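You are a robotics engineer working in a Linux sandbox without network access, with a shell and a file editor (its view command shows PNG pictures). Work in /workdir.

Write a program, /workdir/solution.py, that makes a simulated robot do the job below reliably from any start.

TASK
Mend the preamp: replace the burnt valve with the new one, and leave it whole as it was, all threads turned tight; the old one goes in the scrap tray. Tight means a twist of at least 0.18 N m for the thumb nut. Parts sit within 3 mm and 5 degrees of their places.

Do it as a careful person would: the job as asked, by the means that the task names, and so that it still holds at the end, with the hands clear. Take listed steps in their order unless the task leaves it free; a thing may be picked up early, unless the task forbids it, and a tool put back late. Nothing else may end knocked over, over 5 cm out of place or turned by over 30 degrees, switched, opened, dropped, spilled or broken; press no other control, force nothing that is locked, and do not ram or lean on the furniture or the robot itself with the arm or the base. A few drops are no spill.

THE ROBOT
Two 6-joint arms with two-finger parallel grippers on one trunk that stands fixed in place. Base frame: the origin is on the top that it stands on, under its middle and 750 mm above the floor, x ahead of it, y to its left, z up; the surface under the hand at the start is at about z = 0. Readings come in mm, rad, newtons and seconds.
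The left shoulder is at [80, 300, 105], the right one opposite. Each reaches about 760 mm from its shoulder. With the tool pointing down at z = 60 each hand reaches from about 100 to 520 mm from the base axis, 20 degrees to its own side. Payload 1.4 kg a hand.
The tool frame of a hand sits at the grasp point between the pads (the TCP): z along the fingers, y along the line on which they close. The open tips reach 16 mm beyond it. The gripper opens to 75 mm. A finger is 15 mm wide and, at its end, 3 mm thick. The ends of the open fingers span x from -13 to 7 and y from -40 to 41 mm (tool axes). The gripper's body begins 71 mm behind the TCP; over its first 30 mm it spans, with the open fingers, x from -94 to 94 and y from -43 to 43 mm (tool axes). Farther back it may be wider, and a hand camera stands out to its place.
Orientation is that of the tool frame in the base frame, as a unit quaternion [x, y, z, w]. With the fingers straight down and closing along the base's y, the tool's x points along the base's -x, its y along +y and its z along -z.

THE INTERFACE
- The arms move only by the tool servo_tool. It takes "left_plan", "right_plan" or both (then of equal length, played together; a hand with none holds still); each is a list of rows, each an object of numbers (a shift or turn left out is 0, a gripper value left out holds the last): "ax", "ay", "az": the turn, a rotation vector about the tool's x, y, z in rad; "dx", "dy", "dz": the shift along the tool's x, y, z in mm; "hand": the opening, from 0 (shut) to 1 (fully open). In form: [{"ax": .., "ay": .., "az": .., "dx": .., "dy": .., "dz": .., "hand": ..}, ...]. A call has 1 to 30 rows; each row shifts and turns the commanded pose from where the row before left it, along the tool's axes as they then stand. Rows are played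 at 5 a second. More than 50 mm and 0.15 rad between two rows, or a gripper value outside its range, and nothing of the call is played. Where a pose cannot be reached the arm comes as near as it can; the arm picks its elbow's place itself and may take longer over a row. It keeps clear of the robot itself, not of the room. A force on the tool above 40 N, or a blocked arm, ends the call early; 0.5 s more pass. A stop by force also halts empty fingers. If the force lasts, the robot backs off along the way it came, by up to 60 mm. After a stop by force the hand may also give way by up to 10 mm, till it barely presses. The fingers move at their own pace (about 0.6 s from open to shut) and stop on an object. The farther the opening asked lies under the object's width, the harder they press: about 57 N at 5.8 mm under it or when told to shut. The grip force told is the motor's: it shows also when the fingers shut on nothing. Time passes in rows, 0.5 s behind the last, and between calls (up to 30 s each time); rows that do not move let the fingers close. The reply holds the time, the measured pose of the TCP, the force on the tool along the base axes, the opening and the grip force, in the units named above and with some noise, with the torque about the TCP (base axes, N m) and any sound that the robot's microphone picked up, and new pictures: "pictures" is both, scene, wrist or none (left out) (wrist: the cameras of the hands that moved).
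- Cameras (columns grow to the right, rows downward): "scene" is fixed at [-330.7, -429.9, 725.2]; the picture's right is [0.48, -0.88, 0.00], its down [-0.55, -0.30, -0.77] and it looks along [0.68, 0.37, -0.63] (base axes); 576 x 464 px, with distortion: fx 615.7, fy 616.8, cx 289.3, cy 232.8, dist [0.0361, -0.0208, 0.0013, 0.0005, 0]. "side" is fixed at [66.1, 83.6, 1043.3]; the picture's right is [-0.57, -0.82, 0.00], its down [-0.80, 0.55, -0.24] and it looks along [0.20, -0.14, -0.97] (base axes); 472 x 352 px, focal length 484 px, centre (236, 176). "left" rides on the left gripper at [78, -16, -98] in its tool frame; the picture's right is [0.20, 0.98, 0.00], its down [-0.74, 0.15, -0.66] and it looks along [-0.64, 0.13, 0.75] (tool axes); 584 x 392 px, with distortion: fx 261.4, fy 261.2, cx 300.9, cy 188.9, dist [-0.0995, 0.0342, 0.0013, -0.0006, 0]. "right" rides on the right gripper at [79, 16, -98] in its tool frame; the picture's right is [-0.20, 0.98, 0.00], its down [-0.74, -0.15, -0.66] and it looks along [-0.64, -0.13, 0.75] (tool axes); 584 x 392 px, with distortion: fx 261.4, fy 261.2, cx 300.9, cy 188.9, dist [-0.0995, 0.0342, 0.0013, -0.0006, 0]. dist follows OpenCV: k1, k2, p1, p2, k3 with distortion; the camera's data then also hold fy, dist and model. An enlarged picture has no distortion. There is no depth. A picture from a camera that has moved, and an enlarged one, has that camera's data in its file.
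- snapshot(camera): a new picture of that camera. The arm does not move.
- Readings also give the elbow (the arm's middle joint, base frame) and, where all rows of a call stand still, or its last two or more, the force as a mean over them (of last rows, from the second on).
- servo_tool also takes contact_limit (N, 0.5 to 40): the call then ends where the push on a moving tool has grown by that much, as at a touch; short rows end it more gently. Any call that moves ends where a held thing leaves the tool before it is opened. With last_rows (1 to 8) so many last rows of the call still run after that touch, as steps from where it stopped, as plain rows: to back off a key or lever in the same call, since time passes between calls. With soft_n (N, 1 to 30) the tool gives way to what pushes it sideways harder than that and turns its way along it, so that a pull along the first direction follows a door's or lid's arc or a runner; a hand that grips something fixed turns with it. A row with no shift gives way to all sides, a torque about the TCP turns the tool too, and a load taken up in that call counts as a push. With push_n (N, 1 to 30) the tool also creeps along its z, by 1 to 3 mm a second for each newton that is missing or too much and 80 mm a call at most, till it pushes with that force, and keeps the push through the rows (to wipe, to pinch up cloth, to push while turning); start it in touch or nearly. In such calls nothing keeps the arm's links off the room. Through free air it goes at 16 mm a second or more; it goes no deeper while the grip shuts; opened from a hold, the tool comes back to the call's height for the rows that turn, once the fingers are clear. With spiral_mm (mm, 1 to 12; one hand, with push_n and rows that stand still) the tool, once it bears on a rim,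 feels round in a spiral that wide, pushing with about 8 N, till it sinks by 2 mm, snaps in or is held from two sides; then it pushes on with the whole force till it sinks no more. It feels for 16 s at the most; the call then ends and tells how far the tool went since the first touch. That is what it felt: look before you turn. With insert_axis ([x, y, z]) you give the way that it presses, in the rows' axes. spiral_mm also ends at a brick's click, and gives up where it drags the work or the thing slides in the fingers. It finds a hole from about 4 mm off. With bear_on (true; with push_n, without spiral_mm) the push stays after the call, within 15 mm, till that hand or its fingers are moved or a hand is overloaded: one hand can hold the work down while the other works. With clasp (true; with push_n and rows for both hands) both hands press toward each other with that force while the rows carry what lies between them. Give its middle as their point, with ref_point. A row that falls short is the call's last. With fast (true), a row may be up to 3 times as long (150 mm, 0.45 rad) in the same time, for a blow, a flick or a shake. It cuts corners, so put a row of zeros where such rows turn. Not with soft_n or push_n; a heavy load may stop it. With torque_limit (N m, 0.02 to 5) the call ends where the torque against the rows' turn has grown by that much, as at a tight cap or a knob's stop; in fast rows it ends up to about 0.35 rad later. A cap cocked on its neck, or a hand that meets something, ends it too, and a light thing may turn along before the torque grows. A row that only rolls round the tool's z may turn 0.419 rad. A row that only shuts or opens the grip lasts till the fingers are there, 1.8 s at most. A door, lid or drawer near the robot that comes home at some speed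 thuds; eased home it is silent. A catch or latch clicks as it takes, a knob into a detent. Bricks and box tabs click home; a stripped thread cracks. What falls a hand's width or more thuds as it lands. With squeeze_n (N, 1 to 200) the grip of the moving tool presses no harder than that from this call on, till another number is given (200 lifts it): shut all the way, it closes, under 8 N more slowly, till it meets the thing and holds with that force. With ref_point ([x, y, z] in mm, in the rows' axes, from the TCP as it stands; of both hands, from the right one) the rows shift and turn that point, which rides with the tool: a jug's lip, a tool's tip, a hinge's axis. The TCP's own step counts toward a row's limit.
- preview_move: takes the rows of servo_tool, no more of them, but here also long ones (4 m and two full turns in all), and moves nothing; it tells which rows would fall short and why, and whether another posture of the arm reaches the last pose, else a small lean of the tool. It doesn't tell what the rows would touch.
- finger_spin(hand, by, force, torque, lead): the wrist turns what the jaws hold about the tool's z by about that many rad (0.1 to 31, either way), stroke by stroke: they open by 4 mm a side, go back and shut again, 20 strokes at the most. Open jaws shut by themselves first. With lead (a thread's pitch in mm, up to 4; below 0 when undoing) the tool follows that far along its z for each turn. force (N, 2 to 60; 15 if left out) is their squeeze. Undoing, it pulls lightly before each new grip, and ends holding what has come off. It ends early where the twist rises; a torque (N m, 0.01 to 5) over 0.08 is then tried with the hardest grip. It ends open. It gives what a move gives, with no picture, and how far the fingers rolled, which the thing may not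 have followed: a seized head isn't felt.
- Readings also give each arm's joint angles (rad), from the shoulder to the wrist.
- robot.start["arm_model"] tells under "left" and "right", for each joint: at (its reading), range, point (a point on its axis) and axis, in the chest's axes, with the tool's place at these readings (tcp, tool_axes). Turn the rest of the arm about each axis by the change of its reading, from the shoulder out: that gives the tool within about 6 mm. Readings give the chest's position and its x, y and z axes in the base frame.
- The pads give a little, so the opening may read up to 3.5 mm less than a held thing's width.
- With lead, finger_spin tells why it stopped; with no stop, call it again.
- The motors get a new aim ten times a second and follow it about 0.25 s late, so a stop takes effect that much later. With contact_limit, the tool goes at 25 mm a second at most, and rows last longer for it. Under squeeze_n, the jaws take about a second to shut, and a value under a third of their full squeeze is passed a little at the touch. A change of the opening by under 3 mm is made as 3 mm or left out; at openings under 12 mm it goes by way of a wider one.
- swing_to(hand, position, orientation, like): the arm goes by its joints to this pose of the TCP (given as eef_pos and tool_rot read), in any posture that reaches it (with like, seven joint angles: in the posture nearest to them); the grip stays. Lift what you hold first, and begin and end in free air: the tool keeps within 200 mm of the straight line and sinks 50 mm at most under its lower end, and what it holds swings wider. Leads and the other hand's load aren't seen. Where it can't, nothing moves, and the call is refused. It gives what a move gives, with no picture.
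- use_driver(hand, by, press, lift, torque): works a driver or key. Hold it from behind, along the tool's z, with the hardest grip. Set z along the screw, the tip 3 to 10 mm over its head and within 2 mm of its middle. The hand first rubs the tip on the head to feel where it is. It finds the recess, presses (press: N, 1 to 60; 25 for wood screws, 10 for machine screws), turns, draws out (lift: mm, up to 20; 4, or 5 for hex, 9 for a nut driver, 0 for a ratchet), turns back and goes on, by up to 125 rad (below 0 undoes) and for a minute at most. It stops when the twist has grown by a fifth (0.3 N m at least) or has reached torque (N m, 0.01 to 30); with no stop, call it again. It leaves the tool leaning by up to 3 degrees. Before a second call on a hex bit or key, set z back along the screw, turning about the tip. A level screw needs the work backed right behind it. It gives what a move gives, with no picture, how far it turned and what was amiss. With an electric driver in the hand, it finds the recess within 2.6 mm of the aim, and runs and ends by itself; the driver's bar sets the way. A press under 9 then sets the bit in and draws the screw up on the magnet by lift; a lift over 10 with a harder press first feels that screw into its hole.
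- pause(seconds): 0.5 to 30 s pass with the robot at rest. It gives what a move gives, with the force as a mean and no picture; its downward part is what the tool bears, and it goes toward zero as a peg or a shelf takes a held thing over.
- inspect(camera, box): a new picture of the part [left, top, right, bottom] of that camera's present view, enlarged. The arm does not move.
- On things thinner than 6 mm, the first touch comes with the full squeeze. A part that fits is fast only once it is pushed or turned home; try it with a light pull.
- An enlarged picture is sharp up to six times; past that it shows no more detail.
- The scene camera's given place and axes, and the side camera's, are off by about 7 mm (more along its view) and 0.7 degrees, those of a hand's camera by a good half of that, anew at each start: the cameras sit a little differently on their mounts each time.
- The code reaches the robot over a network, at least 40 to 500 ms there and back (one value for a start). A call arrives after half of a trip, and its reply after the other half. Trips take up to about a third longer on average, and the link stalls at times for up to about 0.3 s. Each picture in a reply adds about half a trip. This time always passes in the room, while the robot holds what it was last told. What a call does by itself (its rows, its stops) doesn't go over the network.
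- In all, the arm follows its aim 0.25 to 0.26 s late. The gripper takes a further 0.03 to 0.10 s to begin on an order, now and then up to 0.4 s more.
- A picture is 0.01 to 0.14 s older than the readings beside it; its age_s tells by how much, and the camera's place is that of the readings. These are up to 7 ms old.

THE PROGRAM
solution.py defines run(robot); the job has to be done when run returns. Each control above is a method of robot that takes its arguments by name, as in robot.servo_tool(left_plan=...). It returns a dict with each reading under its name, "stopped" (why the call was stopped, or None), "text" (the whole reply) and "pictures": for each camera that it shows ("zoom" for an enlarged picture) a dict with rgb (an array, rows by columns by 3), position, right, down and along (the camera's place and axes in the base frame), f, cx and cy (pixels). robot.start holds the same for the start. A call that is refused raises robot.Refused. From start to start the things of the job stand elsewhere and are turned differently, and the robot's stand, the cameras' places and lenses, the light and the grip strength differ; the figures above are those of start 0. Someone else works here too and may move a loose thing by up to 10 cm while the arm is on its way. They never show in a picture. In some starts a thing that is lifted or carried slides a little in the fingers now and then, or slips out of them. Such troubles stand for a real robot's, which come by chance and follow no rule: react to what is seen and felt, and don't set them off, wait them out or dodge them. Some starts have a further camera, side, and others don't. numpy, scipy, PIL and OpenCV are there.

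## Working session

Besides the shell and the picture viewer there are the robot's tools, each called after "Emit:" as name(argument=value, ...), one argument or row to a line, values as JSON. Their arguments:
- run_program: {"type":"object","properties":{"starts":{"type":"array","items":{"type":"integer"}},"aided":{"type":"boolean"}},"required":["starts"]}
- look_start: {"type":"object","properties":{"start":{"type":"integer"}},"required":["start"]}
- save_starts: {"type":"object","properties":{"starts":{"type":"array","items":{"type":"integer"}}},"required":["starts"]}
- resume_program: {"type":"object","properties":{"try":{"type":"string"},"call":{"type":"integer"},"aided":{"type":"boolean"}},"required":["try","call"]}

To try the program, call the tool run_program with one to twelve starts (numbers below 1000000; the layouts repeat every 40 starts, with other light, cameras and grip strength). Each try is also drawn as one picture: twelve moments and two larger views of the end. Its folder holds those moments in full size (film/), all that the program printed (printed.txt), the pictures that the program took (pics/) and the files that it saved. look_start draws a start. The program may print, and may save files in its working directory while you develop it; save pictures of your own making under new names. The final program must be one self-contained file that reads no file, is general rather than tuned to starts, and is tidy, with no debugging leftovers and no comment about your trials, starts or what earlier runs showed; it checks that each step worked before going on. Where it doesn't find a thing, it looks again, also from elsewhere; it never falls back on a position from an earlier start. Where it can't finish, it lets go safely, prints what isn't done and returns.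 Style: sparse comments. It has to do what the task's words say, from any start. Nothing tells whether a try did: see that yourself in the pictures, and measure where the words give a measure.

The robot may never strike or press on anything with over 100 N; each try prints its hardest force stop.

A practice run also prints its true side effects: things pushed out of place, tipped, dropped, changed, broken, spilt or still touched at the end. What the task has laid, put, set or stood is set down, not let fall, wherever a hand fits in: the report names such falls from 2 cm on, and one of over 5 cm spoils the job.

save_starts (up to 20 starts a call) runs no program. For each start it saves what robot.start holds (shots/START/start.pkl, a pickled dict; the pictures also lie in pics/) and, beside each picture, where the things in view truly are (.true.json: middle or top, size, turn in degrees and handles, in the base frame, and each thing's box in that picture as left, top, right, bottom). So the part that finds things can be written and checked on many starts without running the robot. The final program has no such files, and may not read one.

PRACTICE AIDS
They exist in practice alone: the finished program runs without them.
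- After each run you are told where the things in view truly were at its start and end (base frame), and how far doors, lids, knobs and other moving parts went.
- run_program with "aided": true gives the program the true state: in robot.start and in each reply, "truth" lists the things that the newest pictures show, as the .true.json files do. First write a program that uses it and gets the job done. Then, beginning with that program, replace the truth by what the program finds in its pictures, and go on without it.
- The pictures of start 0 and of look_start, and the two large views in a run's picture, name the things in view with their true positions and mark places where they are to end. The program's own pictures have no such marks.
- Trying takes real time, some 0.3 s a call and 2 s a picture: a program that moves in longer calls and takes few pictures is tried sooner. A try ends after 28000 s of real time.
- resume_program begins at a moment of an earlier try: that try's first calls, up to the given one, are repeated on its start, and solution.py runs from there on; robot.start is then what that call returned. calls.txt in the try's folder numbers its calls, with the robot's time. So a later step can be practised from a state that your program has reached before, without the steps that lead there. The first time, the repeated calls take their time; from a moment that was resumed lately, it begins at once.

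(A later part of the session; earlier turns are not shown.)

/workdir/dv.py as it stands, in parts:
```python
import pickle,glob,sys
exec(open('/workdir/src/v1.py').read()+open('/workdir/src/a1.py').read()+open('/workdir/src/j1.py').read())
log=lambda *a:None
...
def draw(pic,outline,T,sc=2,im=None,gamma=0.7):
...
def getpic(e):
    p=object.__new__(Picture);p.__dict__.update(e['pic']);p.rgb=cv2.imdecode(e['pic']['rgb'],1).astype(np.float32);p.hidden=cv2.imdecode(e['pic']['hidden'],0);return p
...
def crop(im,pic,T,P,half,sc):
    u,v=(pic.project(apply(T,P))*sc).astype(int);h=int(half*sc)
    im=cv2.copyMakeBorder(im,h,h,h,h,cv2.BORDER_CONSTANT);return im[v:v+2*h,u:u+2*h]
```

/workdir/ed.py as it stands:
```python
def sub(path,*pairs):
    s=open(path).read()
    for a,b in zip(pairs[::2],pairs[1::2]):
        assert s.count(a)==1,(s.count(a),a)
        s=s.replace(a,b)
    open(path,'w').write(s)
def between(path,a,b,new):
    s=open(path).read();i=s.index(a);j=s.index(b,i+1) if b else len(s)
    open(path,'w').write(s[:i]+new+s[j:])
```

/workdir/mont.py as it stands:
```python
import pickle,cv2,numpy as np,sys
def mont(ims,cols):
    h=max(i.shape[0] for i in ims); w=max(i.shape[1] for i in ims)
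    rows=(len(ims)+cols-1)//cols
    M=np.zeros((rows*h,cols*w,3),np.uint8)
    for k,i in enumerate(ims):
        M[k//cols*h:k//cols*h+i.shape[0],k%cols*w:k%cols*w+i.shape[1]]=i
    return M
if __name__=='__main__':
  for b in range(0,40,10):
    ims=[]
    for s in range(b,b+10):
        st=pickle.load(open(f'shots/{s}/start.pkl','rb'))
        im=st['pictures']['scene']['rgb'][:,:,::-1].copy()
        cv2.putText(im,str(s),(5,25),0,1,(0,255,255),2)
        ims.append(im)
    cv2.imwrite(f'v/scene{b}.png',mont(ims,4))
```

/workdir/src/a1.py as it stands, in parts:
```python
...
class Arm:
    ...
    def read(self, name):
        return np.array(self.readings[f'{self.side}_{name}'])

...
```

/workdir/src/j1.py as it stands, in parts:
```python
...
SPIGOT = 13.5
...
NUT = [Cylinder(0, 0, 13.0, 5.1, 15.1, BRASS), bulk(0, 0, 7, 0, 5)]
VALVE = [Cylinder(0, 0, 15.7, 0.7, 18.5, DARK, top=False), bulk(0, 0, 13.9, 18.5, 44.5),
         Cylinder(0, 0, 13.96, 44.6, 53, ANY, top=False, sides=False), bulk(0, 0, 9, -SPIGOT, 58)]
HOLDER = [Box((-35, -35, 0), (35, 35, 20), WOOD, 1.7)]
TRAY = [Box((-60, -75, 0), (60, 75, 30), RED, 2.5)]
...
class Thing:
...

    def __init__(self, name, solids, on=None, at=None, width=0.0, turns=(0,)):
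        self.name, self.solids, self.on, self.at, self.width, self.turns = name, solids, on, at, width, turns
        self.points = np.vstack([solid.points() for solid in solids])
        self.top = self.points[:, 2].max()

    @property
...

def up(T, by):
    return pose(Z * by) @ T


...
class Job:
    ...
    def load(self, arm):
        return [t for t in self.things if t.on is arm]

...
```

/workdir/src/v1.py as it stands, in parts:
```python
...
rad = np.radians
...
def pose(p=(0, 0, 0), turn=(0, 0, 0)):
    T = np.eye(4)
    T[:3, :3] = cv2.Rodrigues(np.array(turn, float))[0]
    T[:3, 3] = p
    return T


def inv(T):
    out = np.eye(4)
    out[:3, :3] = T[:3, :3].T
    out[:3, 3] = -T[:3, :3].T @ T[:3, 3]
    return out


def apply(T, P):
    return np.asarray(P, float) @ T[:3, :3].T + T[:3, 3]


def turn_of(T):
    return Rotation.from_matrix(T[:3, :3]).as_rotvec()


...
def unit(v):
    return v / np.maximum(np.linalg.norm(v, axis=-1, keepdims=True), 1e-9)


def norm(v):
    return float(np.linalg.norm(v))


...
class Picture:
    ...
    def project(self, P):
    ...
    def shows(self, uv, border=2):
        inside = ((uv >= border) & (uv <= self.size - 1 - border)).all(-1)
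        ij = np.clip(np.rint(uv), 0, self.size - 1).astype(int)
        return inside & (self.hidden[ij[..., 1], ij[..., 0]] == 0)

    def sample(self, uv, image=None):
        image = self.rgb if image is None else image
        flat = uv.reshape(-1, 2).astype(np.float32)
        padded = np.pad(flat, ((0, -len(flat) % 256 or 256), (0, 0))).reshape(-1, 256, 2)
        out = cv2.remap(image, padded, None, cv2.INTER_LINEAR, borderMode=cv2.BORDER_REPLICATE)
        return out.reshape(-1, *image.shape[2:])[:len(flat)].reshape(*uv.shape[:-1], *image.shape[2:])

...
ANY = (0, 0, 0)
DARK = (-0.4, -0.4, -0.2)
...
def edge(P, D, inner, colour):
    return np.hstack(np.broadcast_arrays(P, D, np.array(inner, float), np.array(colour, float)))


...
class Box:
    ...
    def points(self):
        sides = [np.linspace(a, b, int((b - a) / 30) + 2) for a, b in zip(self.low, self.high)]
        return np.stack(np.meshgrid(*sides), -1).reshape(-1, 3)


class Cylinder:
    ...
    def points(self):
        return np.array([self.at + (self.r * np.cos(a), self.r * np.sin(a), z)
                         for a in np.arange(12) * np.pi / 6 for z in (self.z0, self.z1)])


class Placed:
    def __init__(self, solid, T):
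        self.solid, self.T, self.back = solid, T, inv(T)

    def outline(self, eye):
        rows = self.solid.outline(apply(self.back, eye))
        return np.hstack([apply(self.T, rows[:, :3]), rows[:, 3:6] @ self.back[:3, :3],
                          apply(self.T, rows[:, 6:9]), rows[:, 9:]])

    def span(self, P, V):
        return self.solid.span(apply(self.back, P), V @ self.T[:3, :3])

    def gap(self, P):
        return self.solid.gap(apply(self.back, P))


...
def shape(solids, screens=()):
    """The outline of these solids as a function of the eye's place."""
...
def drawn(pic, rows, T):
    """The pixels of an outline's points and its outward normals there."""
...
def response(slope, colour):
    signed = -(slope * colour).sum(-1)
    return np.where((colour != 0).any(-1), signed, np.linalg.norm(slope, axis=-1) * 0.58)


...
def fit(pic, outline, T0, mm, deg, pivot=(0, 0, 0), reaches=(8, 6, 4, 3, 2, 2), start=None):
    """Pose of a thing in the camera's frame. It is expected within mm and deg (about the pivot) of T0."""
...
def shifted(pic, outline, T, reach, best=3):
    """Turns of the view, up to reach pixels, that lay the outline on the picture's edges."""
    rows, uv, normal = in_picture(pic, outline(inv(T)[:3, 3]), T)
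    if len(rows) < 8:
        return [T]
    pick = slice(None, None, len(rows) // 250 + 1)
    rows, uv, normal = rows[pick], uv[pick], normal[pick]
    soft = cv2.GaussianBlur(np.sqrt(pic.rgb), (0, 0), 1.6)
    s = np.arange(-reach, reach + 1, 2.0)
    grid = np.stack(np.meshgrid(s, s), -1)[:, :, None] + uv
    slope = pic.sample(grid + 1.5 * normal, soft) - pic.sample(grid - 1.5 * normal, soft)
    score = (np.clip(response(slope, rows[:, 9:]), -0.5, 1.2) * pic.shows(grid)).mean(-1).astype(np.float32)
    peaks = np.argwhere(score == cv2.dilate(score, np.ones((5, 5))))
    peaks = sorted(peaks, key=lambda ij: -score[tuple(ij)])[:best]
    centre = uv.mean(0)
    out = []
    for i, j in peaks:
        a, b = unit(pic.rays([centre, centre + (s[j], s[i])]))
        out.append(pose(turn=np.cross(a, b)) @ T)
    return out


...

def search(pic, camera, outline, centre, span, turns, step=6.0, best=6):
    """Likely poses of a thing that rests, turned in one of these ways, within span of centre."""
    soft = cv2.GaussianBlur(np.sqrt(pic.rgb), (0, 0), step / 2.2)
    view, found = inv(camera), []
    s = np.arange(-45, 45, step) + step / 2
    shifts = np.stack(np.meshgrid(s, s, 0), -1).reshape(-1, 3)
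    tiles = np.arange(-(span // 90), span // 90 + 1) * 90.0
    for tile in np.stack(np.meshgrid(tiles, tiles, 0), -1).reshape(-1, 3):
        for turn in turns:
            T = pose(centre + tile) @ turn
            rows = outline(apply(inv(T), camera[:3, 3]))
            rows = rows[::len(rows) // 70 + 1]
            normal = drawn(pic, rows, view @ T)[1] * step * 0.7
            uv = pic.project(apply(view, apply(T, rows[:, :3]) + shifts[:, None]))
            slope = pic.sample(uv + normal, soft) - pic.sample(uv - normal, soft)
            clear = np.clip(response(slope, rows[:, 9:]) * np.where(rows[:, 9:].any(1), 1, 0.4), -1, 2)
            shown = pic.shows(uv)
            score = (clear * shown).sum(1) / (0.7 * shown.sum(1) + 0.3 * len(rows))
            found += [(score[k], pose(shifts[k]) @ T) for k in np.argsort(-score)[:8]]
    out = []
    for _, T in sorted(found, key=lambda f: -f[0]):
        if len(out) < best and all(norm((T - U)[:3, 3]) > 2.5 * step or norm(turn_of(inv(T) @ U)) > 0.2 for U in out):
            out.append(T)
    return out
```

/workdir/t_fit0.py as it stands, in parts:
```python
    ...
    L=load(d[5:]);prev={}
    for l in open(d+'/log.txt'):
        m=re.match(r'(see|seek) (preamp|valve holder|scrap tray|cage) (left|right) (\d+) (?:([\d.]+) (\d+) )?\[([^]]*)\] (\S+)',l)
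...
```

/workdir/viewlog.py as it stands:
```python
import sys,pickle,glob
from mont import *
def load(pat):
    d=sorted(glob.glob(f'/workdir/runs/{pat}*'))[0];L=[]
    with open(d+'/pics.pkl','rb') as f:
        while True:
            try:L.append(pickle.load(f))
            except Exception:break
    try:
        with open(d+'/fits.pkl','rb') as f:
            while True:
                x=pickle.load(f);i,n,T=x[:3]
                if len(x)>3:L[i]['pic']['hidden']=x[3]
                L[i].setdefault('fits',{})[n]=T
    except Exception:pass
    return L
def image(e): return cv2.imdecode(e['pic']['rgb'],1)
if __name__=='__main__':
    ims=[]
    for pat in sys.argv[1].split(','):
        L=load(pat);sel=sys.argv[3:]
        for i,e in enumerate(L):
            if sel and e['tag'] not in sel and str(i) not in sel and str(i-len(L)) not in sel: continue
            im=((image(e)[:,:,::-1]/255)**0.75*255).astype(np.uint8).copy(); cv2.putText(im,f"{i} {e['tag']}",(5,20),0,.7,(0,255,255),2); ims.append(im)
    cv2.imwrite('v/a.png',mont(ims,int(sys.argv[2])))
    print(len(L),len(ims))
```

View /workdir/v/a.png

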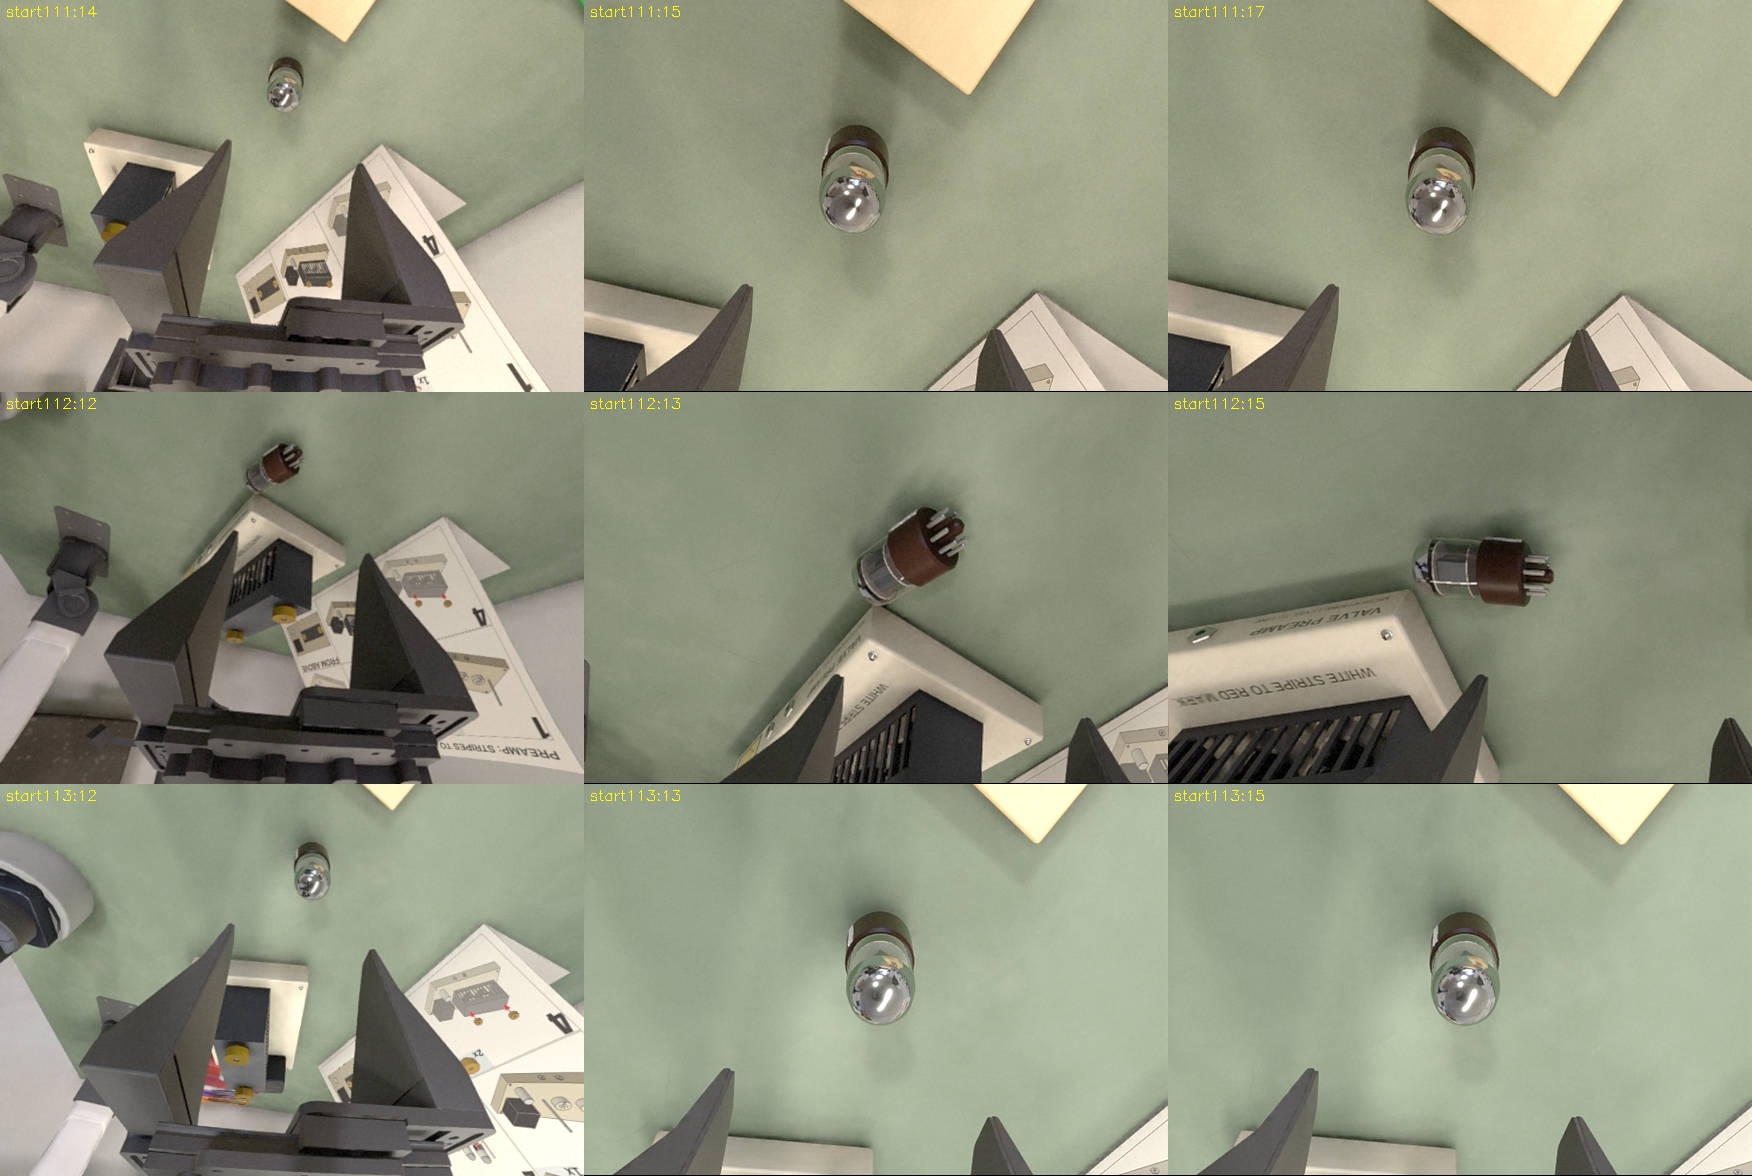

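```bash
cd /workdir && python3 - <<'E'
from ed import *
sub('src/v1.py',
'''def search(pic, camera, outline, centre, span, turns, step=6.0, best=6):
    """Likely poses of a thing that rests, turned in one of these ways, within span of centre."""
''','''def search(pic, camera, outline, centre, span, turns, step=6.0):
    """Poses of a thing that rests, turned in one of these ways, within span of centre; the likeliest first."""
''',
'''    out = []
    for _, T in sorted(found, key=lambda f: -f[0]):
        if len(out) < best and all(norm((T - U)[:3, 3]) > 2.5 * step or norm(turn_of(inv(T) @ U)) > 0.2 for U in out):
            out.append(T)
    return out
''','''    return [T for _, T in sorted(found, key=lambda f: -f[0])]


def distinct(poses, count, differ):
    out = []
    for T in poses:
        if len(out) < count and all(differ(T, U) for U in out):
            out.append(T)
    return out
''')
sub('src/j1.py',
'''VALVE = [''','''NUT_CLOSE = [Cylinder(0, 0, 12.9, 5.1, 15.1, ANY), Cylinder(0, 0, 7.5, 0, 5.1, ANY, top=False),
             Cylinder(0, 0, 2.7, 0, 15.1, DARK, sides=False)]
VALVE = [''',
'''HOLDER = [''','''VALVE_CLOSE = [Cylinder(0, 0, 15.7, 0.7, 18.5, DARK), Cylinder(0, 0, 13.9, 18.5, 44.5, ANY, top=False, foot=False),
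               VALVE[2], Cylinder(0, 0, 4, -SPIGOT, 0.7, DARK, top=False)]
HOLDER = [''',
'''    def __init__(self, name, solids, on=None, at=None, width=0.0, turns=(0,)):
        self.name, self.solids, self.on, self.at, self.width, self.turns = name, solids, on, at, width, turns
        self.points = np.vstack([solid.points() for solid in solids])
        self.top = self.points[:, 2].max()
''','''    def __init__(self, name, solids, on=None, at=None, width=0.0, turns=(0,)):
        self.name, self.solids, self.on, self.at, self.width, self.turns = name, solids, on, at, width, turns
        self.points = np.vstack([solid.points() for solid in solids])
''',
'''def up(T, by):''','''class Small(Thing):
    """A round thing that can come to lie at any of these tilts. The fingers hold it by its waist."""

    def __init__(self, name, solids, on, at, width, waist, squeeze, tilts, details):
        super().__init__(name, solids, on, at, width)
        self.waist, self.squeeze, self.tilts, self.details = Z * waist, squeeze, tilts, details

    def rests(self, step):
        """The ways it lies on a level top, with its waist over the origin."""
        ways = [pose(turn=Z * rad(yaw)) @ pose(turn=Y * rad(tilt)) @ pose(-self.waist)
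                for tilt in self.tilts for yaw in range(0, 360, step if tilt % 180 else 360)]
        return [up(T, -apply(T, self.points)[:, 2].min()) for T in ways]


def thumb_nut(on, at):
    return Small('thumb nut', NUT, on, at, 25.4, 10, 200, (0, 59, 90, 180), NUT_CLOSE)


def valve(name, on, at):
    return Small(name, VALVE, on, at, 27.6, 33, 35, (0, 94), VALVE_CLOSE)


def up(T, by):''')
E
cat > t_id.py <<'E'
from dv import *
import re,json,time
def identify(close,cam,thing,p,show=False):
    view=inv(cam);outline=shape(thing.details);fits=[]
    for rest in thing.rests(30):
        T0=view@pose(p-apply(rest,thing.waist))@rest
        fits+=[fit(close,outline,T0,15,(6,6,0.1),thing.waist,start=T) for T in shifted(close,outline,T0,20,2)]
    return sorted(fits,key=lambda f:-f.count*f.share),outline
ims=[]
for d in sorted(glob.glob('runs/%s*'%sys.argv[1])):
    L=load(d[5:])
    for i,j,t in re.findall(r'SHOT (\d+) (\d+) (.*)',open(d+'/log.txt').read()):
        t=json.loads(t);e=L[int(i)];cam=e['tool']@e['mount'];pic=getpic(e);close=getpic(L[int(j)]);c=np.array(t['centre'])
        thing=thumb_nut(None,None) if 'nut' in t['name'] else valve('v',None,None)
        t0=time.time()
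        rests=[up(T,h) for T in thing.rests(60 if 'nut' in t['name'] else 20) for h in (0,36,114)]
        ray=lambda T:unit(apply(T,thing.waist)-cam[:3,3])
        C=distinct(search(pic,cam,shape(thing.solids),c*(1,1,0)+(40,-20,0),90,rests),3,lambda T,U:norm(ray(T)-ray(U))>0.1)
        t1=time.time()
        k=[norm(ray(T)-unit(c-cam[:3,3]))<0.11 for T in C]
        s='%s:%s true z%d tilt %d'%(d[14:],i,c[2],t['tilt'])
        if not any(k): print(s,'NOT FOUND');continue
        p=apply(C[k.index(True)],thing.waist);F,out=identify(close,cam,thing,p);tilt=lambda f:np.degrees(np.arccos((cam@f.T)[2,2]))
        b=F[0];o=[f for f in F if abs(tilt(f)-tilt(b))>20 or (f.T[:3,2]@b.T[:3,2])<0.7][0]
        print(s,'cand',k.index(True),'z%d'%p[2],'| best tilt %d %.2f/%d'%(tilt(b),b.share,b.count),(apply(cam@b.T,thing.waist)-c).round(),'| next %d %.2f/%d'%(tilt(o),o.share,o.count),'%.1fs %.1fs'%(t1-t0,time.time()-t1))
        ims.append(crop(draw(close,out,b.T,2),close,b.T,thing.waist,70 if 'nut' in t['name'] else 90,2))
cv2.imwrite('v/a.png',mont(ims,6 if len(ims)>8 else 4))
E
python3 t_id.py 017; python3 t_id.py 018
```

```text
110:12 true z8 tilt 0 cand 0 z13 | best tilt 170 0.35/35 [ 19. -10.  -1.] | next 51 0.35/29 1.1s 1.0s
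110:14 true z8 tilt 0 cand 0 z10 | best tilt 1 0.92/70 [13. -5. 10.] | next 178 0.58/59 1.1s 1.0s
110:30 true z8 tilt 0 cand 2 z13 | best tilt 173 0.33/33 [17. -7. -3.] | next 58 0.34/30 1.1s 0.9s
110:32 true z8 tilt 0 cand 0 z5 | best tilt 1 0.95/71 [14. -6.  8.] | next 178 0.59/60 1.1s 0.9s
111:13 true z8 tilt 180 cand 0 z10 | best tilt 179 0.74/75 [10. -2.  4.] | next 0 0.75/57 1.0s 0.9s
111:15 true z8 tilt 180 cand 1 z10 | best tilt 179 0.77/78 [ 5. -2.  4.] | next 13 0.66/45 1.1s 0.9s
111:23 true z8 tilt 180 cand 0 z10 | best tilt 179 0.78/79 [ 8. -2.  5.] | next 1 0.81/61 1.1s 1.0s
111:25 true z8 tilt 180 cand 0 z10 | best tilt 179 0.79/81 [ 8. -4.  5.] | next 0 0.80/61 1.3s 1.1s
112:12 true z44 tilt 0 cand 0 z13 | best tilt 12 0.54/38 [13.  5. -8.] | next 59 0.44/38 1.3s 1.0s
112:14 true z44 tilt 0 cand 1 z41 | best tilt 0 0.84/63 [11. -2.  8.] | next 179 0.65/66 1.3s 1.0s
112:27 true z44 tilt 0 cand 0 z41 | best tilt 0 0.80/61 [13. -1.  6.] | next 179 0.64/65 1.3s 1.1s
112:29 true z44 tilt 0 cand 0 z49 | best tilt 0 0.88/67 [14. -2.  7.] | next 179 0.61/62 1.4s 1.0s
113:12 true z44 tilt 0 cand 0 z49 | best tilt 0 0.84/63 [ 3. -3.  8.] | next 179 0.65/66 1.1s 0.9s
113:14 true z44 tilt 0 cand 0 z49 | best tilt 0 0.81/61 [ 3. -5.  7.] | next 179 0.60/61 1.2s 0.9s
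113:22 true z8 tilt 180 cand 2 z13 | best tilt 92 0.39/37 [ 9. -7. -0.] | next 66 0.40/36 1.1s 0.9s
113:24 true z8 tilt 180 cand 1 z13 | best tilt 179 0.75/77 [ 6. -5.  4.] | next 0 0.84/64 1.1s 0.9s
114:12 true z8 tilt 0 cand 1 z13 | best tilt 165 0.31/31 [ 6. -5.  4.] | next 50 0.31/28 1.1s 0.9s
114:14 true z8 tilt 0 cand 0 z10 | best tilt 1 0.80/61 [4. 0. 9.] | next 178 0.60/61 1.1s 0.9s
114:22 true z44 tilt 0 cand 1 z49 | best tilt 1 0.79/59 [2. 2. 8.] | next 178 0.60/61 1.1s 0.9s
114:24 true z44 tilt 0 cand 0 z5 | best tilt 81 0.42/40 [ -4.  30. -59.] | next 58 0.45/37 1.1s 0.9s
115:17 true z44 tilt 0 cand 0 z46 | best tilt 0 0.77/58 [-2. -3.  7.] | next 179 0.60/61 1.1s 0.9s
115:19 true z44 tilt 0 cand 0 z10 | best tilt 178 0.60/61 [-3. -5.  7.] | next 62 0.68/51 1.1s 0.9s
115:27 true z8 tilt 0 cand 0 z5 | best tilt 1 0.79/60 [-3. -5.  8.] | next 178 0.56/57 1.1s 0.9s
115:29 true z8 tilt 0 cand 0 z5 | best tilt 1 0.92/70 [-3. -6.  8.] | next 178 0.59/60 1.1s 0.9s
110:12 true z36 tilt 0 cand 2 z46 | best tilt 0 0.68/71 [24. -5.  9.] | next 89 0.34/43 1.6s 0.6s
110:14 true z36 tilt 0 cand 1 z46 | best tilt 0 0.73/76 [24. -7.  8.] | next 88 0.36/51 1.5s 0.6s
111:14 true z36 tilt 0 NOT FOUND
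111:16 true z36 tilt 0 NOT FOUND
112:12 true z15 tilt 95 NOT FOUND
112:14 true z15 tilt 95 cand 0 z46 | best tilt 86 0.42/49 [12. 18. 18.] | next 2 0.35/37 1.5s 0.6s
113:12 true z36 tilt 0 cand 1 z46 | best tilt 0 0.70/71 [ 3. -4. 14.] | next 93 0.38/48 1.5s 0.6s
113:14 true z36 tilt 0 cand 1 z46 | best tilt 1 0.68/69 [ 4. -5. 14.] | next 93 0.36/45 1.4s 0.6s
```

View /workdir/v/a.png

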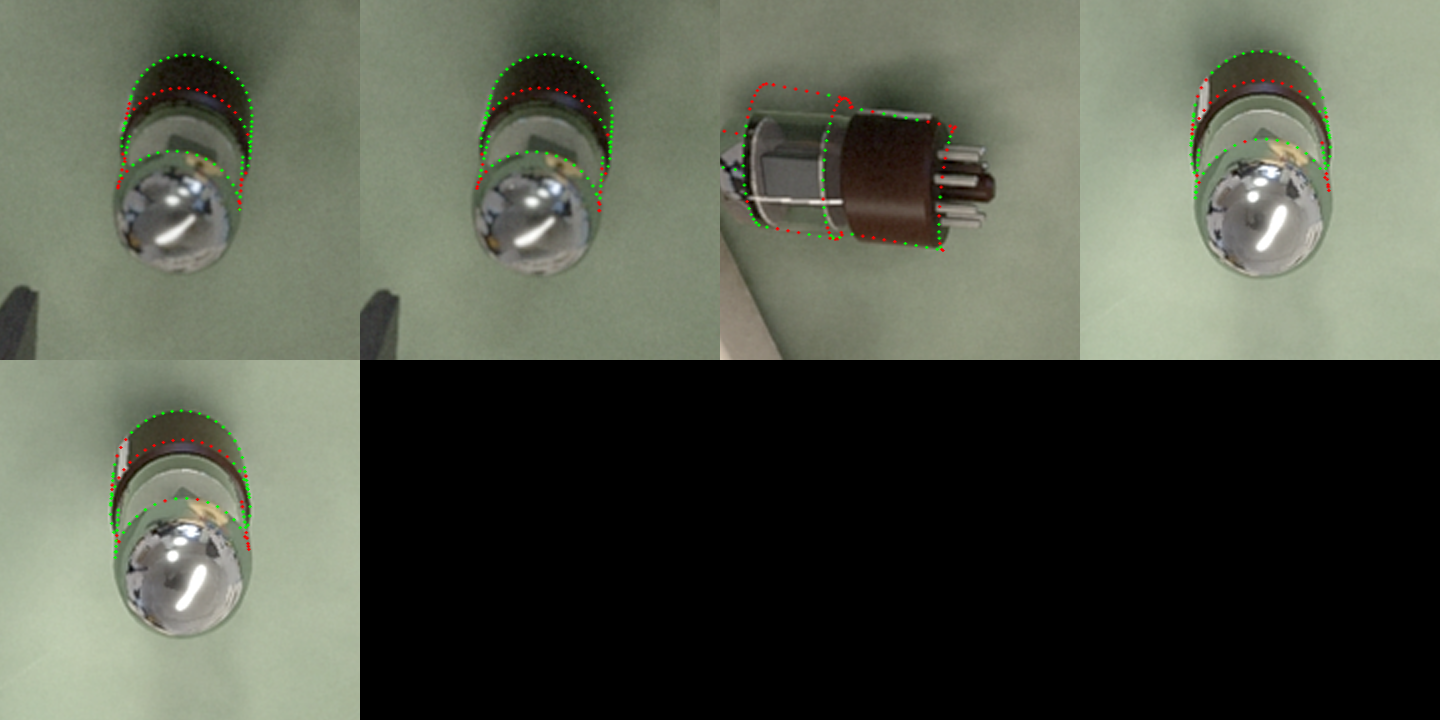

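```bash
cd /workdir && python3 - <<'E'
from ed import *
sub('src/v1.py','''class Placed:''','''class Dome:
    """The upper half of a ball round the point at height z."""

    def __init__(self, z, r, colour):
        self.at, self.r, self.colour = Z * z, r, colour

    def outline(self, eye):
        sight, near = unit(eye - self.at), self.r / norm(eye - self.at)
        across = unit(np.cross(sight, Z + 1e-6 * X))
        a = np.linspace(-np.pi, np.pi, int(self.r * 3), endpoint=False)[:, None]
        out = np.cos(a) * across + np.sin(a) * np.cross(sight, across)
        P = self.at + self.r * (near * sight + np.sqrt(max(0, 1 - near ** 2)) * out)
        return edge(P, np.cross(sight, out), self.at, self.colour)[P[:, 2] > self.at[2]]

    def span(self, P, V):
        return Cylinder(0, 0, 0.8 * self.r, self.at[2], self.at[2] + 0.6 * self.r, ANY).span(P, V)


class Placed:''')
E
cat > t_vm.py <<'E'
from dv import *
import re
# radial edge profile of the valve in in-hand close-ups: where along the axis do edges lie on the near side / silhouette?
ims=[]
for run in ('016_start100','016_start101','016_start103','016_start107'):
    L=load(run)
    m=re.findall(r'in hand new valve (\d+)',open('runs/%s/log.txt'%run).read())[1]
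    e=L[int(m)];pic=getpic(e);T,rows=e['fits']['new valve']
    m2=re.findall(r'in hand new valve %s \S+ \S+ \S+ \[([^]]*)\] axis \[([^]]*)\]'%m,open('runs/%s/log.txt'%run).read())[0]
    p=np.array(m2[0].split(),float);ax=rad(np.array(m2[1].split(),float));a=np.r_[ax,-np.sqrt(1-ax@ax)]
    y=unit(np.cross(a,X));R=np.column_stack([np.cross(y,a),y,a])
    ck=None
    import pickle
    # pose of valve in the tool frame: origin from the logged ring
    ring=rows[(rows[:,9:]==0).all(1)][:,:3];A=np.c_[2*ring@R[:,:2],np.ones(len(ring))];c=np.linalg.lstsq(A,((ring@R[:,:2])**2).sum(1),rcond=None)[0]
    at=np.eye(4);at[:3,:3]=R;at[:3,3]=R@np.r_[c[:2],(ring@a).mean()-44.6]
    V=T@at
    out=shape([Cylinder(0,0,15.7,.7,22,DARK),Cylinder(0,0,13.9,22,44.5,ANY,top=False,foot=False),VALVE[2],Dome(44,14,ANY),Cylinder(0,0,4,-SPIGOT,.7,DARK,top=False)])
    pic.hidden[:]=0
    ims.append(crop(draw(pic,out,V,2.5),pic,V,Z*22,150,2.5)[:,150:600])
cv2.imwrite('v/a.png',mont(ims,4))
E
python3 t_vm.py
```

```text
(no output)
```

View /workdir/v/a.png

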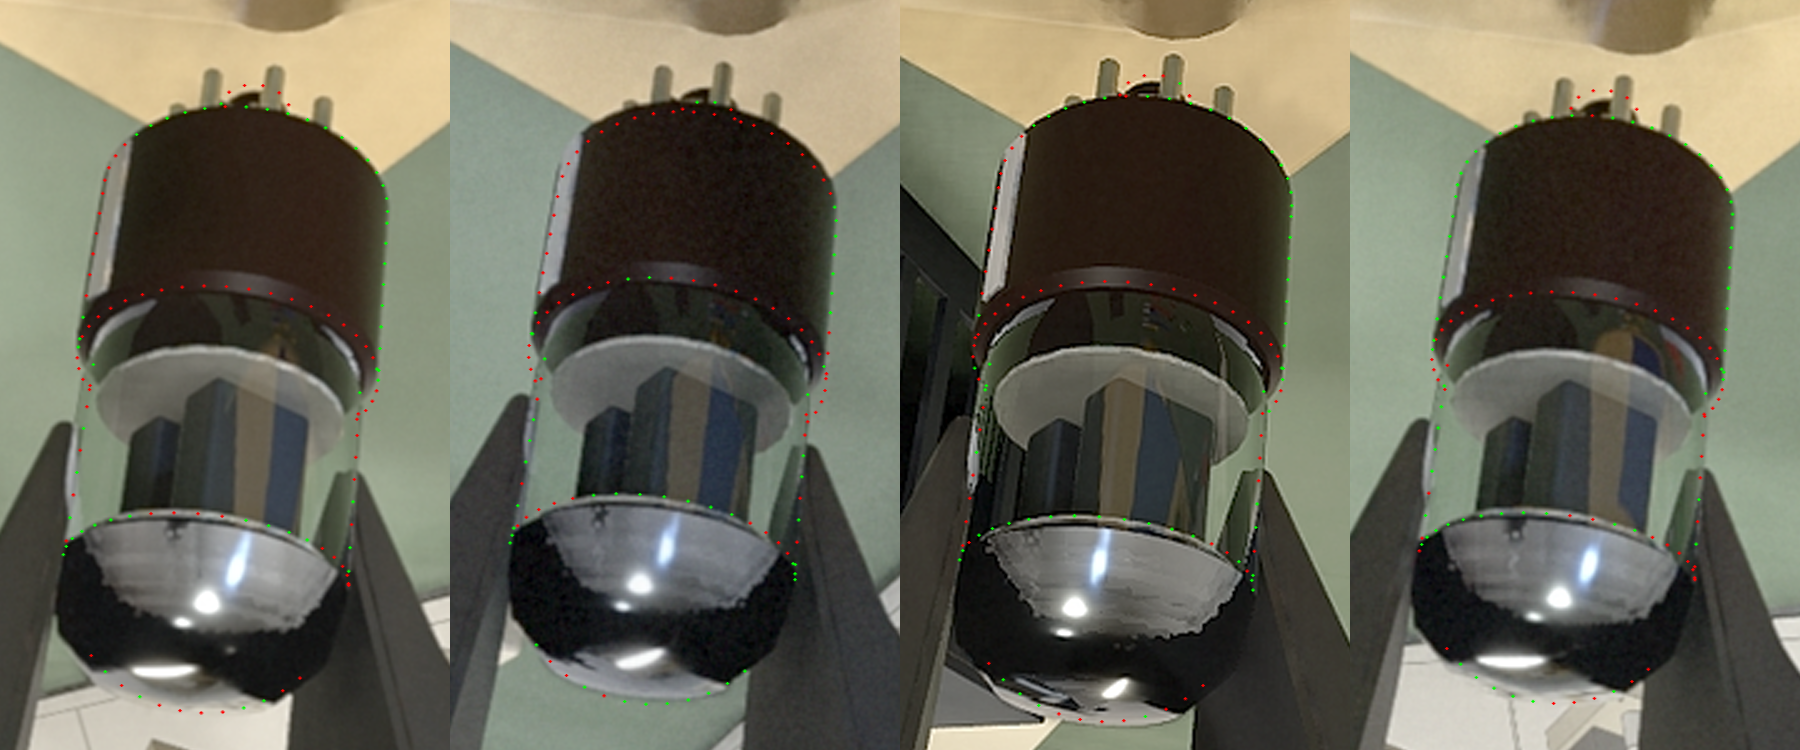

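```bash
cd /workdir && python3 - <<'E'
from ed import *
between('src/v1.py','def search(','def distinct(','''def search(pic, camera, outline, poses, tiles, step=6.0):
    """These poses shifted over a level square, that many tiles of 15 steps wide; the likeliest first."""
    soft = cv2.GaussianBlur(np.sqrt(pic.rgb), (0, 0), 2.7)
    square = lambda n, pitch: np.stack(np.meshgrid(*[(np.arange(n) - (n - 1) / 2) * pitch] * 2, 0), -1).reshape(-1, 3)
    view, shifts, found = inv(camera), square(15, step), []
    for T in (pose(tile) @ T for tile in square(tiles, 15 * step) for T in poses):
        rows = outline(apply(inv(T), camera[:3, 3]))
        rows = rows[::len(rows) // 70 + 1]
        normal = drawn(pic, rows, view @ T)[1] * 4.2
        uv = pic.project(apply(view, apply(T, rows[:, :3]) + shifts[:, None]))
        slope = pic.sample(uv + normal, soft) - pic.sample(uv - normal, soft)
        clear = np.clip(response(slope, rows[:, 9:]) * np.where(rows[:, 9:].any(1), 1, 0.4), -1, 2)
        shown = pic.shows(uv)
        score = (clear * shown).sum(1) / (0.7 * shown.sum(1) + 0.3 * len(rows))
        found += [(score[k], pose(shifts[k]) @ T) for k in np.argsort(-score)[:8]]
    return [T for _, T in sorted(found, key=lambda f: -f[0])]


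''')
between('src/j1.py','VALVE_CLOSE = [','HOLDER = [','''VALVE_CLOSE = [Cylinder(0, 0, 15.7, 0.7, 21.3, DARK), Cylinder(0, 0, 13.9, 21.3, 44.6, ANY, top=False, foot=False),
               Cylinder(0, 0, 13.96, 44.6, 45, ANY, top=False, sides=False), Dome(44, 14, ANY)]
''')
E
cat > t_id.py <<'E'
from dv import *
import re,json,time
def identify(close,cam,thing,p,levels):
    view=inv(cam);outline=shape(thing.details);fits=[];ray=p-cam[:3,3]
    for rest in thing.rests(30):
      for h in levels:
        w=apply(rest,thing.waist);q=cam[:3,3]+ray*(w[2]+h-cam[2,3])/ray[2]
        T=search(close,cam,outline,[pose(q-w)@rest],1,3.0)[0]
        fits.append(fit(close,outline,view@T,15,(6,6,0.1),thing.waist,(10,8,6,4,3,2,2)))
    return sorted(fits,key=lambda f:-f.count*f.share),outline
ims=[]
for d in sorted(glob.glob('runs/%s*'%sys.argv[1])):
    L=load(d[5:])
    for i,j,t in re.findall(r'SHOT (\d+) (\d+) (.*)',open(d+'/log.txt').read()):
        t=json.loads(t);e=L[int(i)];cam=e['tool']@e['mount'];pic=getpic(e);close=getpic(L[int(j)]);c=np.array(t['centre'])
        thing=thumb_nut(None,None) if 'nut' in t['name'] else valve('v',None,None)
        t0=time.time();ranks=[]
        rests=[pose(c*(1,1,0)+(40,-20,h))@T for T in thing.rests(60 if 'nut' in t['name'] else 30) for h in (0,36)]
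        ray=lambda T:unit(apply(T,thing.waist)-cam[:3,3])
        for o in (thing.solids,thing.details):
          C=distinct(search(pic,cam,shape(o),rests,5,4.),12,lambda T,U:norm(ray(T)-ray(U))>0.1)
          k=[norm(ray(T)-unit(c-cam[:3,3]))<0.13 for T in C];ranks.append(k.index(True) if any(k) else None)
        t1=time.time()
        s='%s:%s true z%d tilt %d'%(d[14:],i,c[2],t['tilt'])
        if not any(k): print(s,ranks,'NOT FOUND');continue
        p=apply(C[k.index(True)],thing.waist);F,out=identify(close,cam,thing,p,(0,36));tilt=lambda f:np.degrees(np.arccos((cam@f.T)[2,2]))
        b=F[0];o=[f for f in F if abs(tilt(f)-tilt(b))>20 or (f.T[:3,2]@b.T[:3,2])<0.7][0]
        print(s,ranks,'z%d'%p[2],'| best tilt %d %.2f/%d'%(tilt(b),b.share,b.count),(apply(cam@b.T,thing.waist)-c).round(),'| next %d %.2f/%d'%(tilt(o),o.share,o.count),'%.1fs %.1fs'%(t1-t0,time.time()-t1))
        ims.append(crop(draw(close,out,b.T,2),close,b.T,thing.waist,70 if 'nut' in t['name'] else 90,2))
cv2.imwrite('v/%s.png'%sys.argv[1],mont(ims,6 if len(ims)>8 else 4))
E
python3 t_id.py 017 > o1.txt & python3 t_id.py 018; wait; cat o1.txt
```

```text
110:12 true z36 tilt 0 [1, 0] z46 | best tilt 0 0.72/92 [24. -4. 11.] | next 95 0.48/67 4.0s 0.7s
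110:14 true z36 tilt 0 [0, 0] z46 | best tilt 1 0.74/94 [23. -6. 11.] | next 104 0.46/65 4.1s 0.8s
111:14 true z36 tilt 0 [2, 1] z46 | best tilt 1 0.85/106 [-10.  -3.  14.] | next 93 0.41/60 4.2s 0.7s
111:16 true z36 tilt 0 [2, 2] z46 | best tilt 1 0.78/98 [-10.  -2.  13.] | next 86 0.46/59 4.1s 0.7s
112:12 true z15 tilt 95 [3, 0] z15 | best tilt 93 0.68/96 [ 13. -12.  -5.] | next 93 0.46/60 4.5s 0.8s
112:14 true z15 tilt 95 [0, 0] z15 | best tilt 100 0.35/50 [-13.  10.  42.] | next 93 0.35/45 4.6s 0.8s
113:12 true z36 tilt 0 [0, 0] z46 | best tilt 1 0.81/101 [ 4. -4. 13.] | next 90 0.44/56 4.8s 0.8s
113:14 true z36 tilt 0 [0, 0] z46 | best tilt 1 0.80/99 [ 4. -5. 14.] | next 105 0.50/71 4.3s 0.7s
110:12 true z8 tilt 0 [1, 0] z10 | best tilt 1 0.85/64 [15. -5. 11.] | next 44 0.64/49 3.8s 1.2s
110:14 true z8 tilt 0 [0, 3] z10 | best tilt 1 0.92/70 [13. -5. 10.] | next 178 0.58/59 4.0s 1.2s
110:30 true z8 tilt 0 [1, 0] z10 | best tilt 1 0.93/70 [14. -4. 10.] | next 178 0.60/61 4.0s 1.2s
110:32 true z8 tilt 0 [0, 1] z10 | best tilt 1 0.96/72 [14. -7.  9.] | next 178 0.60/61 3.9s 1.2s
111:13 true z8 tilt 180 [0, 7] z10 | best tilt 179 0.76/78 [10. -2.  4.] | next 0 0.78/59 4.9s 1.3s
111:15 true z8 tilt 180 [0, 6] z10 | best tilt 179 0.77/78 [ 5. -2.  4.] | next 0 0.83/62 4.3s 1.3s
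111:23 true z8 tilt 180 [0, 0] z10 | best tilt 179 0.78/79 [ 8. -2.  5.] | next 2 0.59/43 4.3s 1.1s
111:25 true z8 tilt 180 [0, 2] z13 | best tilt 179 0.78/80 [ 8. -4.  5.] | next 0 0.80/61 4.0s 1.2s
112:12 true z44 tilt 0 [0, 1] z46 | best tilt 1 0.76/57 [13. -2.  6.] | next 178 0.58/59 4.1s 1.2s
112:14 true z44 tilt 0 [0, 3] z13 | best tilt 0 0.84/63 [11. -2.  8.] | next 179 0.65/66 4.1s 1.2s
112:27 true z44 tilt 0 [0, 1] z46 | best tilt 0 0.82/62 [13. -1.  6.] | next 179 0.64/65 3.7s 1.2s
112:29 true z44 tilt 0 [0, 7] z5 | best tilt 0 0.87/66 [14. -2.  7.] | next 179 0.62/63 3.9s 1.4s
113:12 true z44 tilt 0 [0, 6] z46 | best tilt 0 0.83/62 [ 3. -3.  7.] | next 43 0.73/55 4.3s 1.2s
113:14 true z44 tilt 0 [0, 11] z41 | best tilt 0 0.83/62 [ 3. -5.  6.] | next 179 0.60/61 3.9s 1.2s
113:22 true z8 tilt 180 [1, 0] z10 | best tilt 179 0.75/76 [ 7. -3.  6.] | next 1 0.80/61 4.0s 1.2s
113:24 true z8 tilt 180 [1, 4] z10 | best tilt 179 0.75/77 [ 6. -5.  5.] | next 0 0.84/64 4.0s 1.2s
114:12 true z8 tilt 0 [0, 0] z10 | best tilt 1 0.80/60 [3. 1. 9.] | next 178 0.61/62 4.1s 1.2s
114:14 true z8 tilt 0 [0, 1] z10 | best tilt 1 0.80/61 [4. 0. 9.] | next 179 0.61/62 3.8s 1.1s
114:22 true z44 tilt 0 [1, 0] z13 | best tilt 1 0.79/59 [2. 2. 7.] | next 178 0.60/61 3.9s 1.3s
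114:24 true z44 tilt 0 [0, 1] z13 | best tilt 0 0.83/63 [2. 1. 7.] | next 179 0.63/64 4.4s 1.2s
115:17 true z44 tilt 0 [0, 4] z13 | best tilt 0 0.77/58 [-2. -3.  7.] | next 45 0.69/52 4.0s 1.2s
115:19 true z44 tilt 0 [0, 0] z13 | best tilt 1 0.87/66 [-3. -6.  7.] | next 62 0.71/53 3.9s 1.1s
115:27 true z8 tilt 0 [0, 0] z10 | best tilt 1 0.81/61 [-3. -5.  8.] | next 46 0.63/47 3.9s 1.1s
115:29 true z8 tilt 0 [0, 0] z10 | best tilt 0 0.95/72 [-3. -7.  9.] | next 179 0.60/61 4.0s 1.2s<string>:388: RuntimeWarning: invalid value encountered in divide
```

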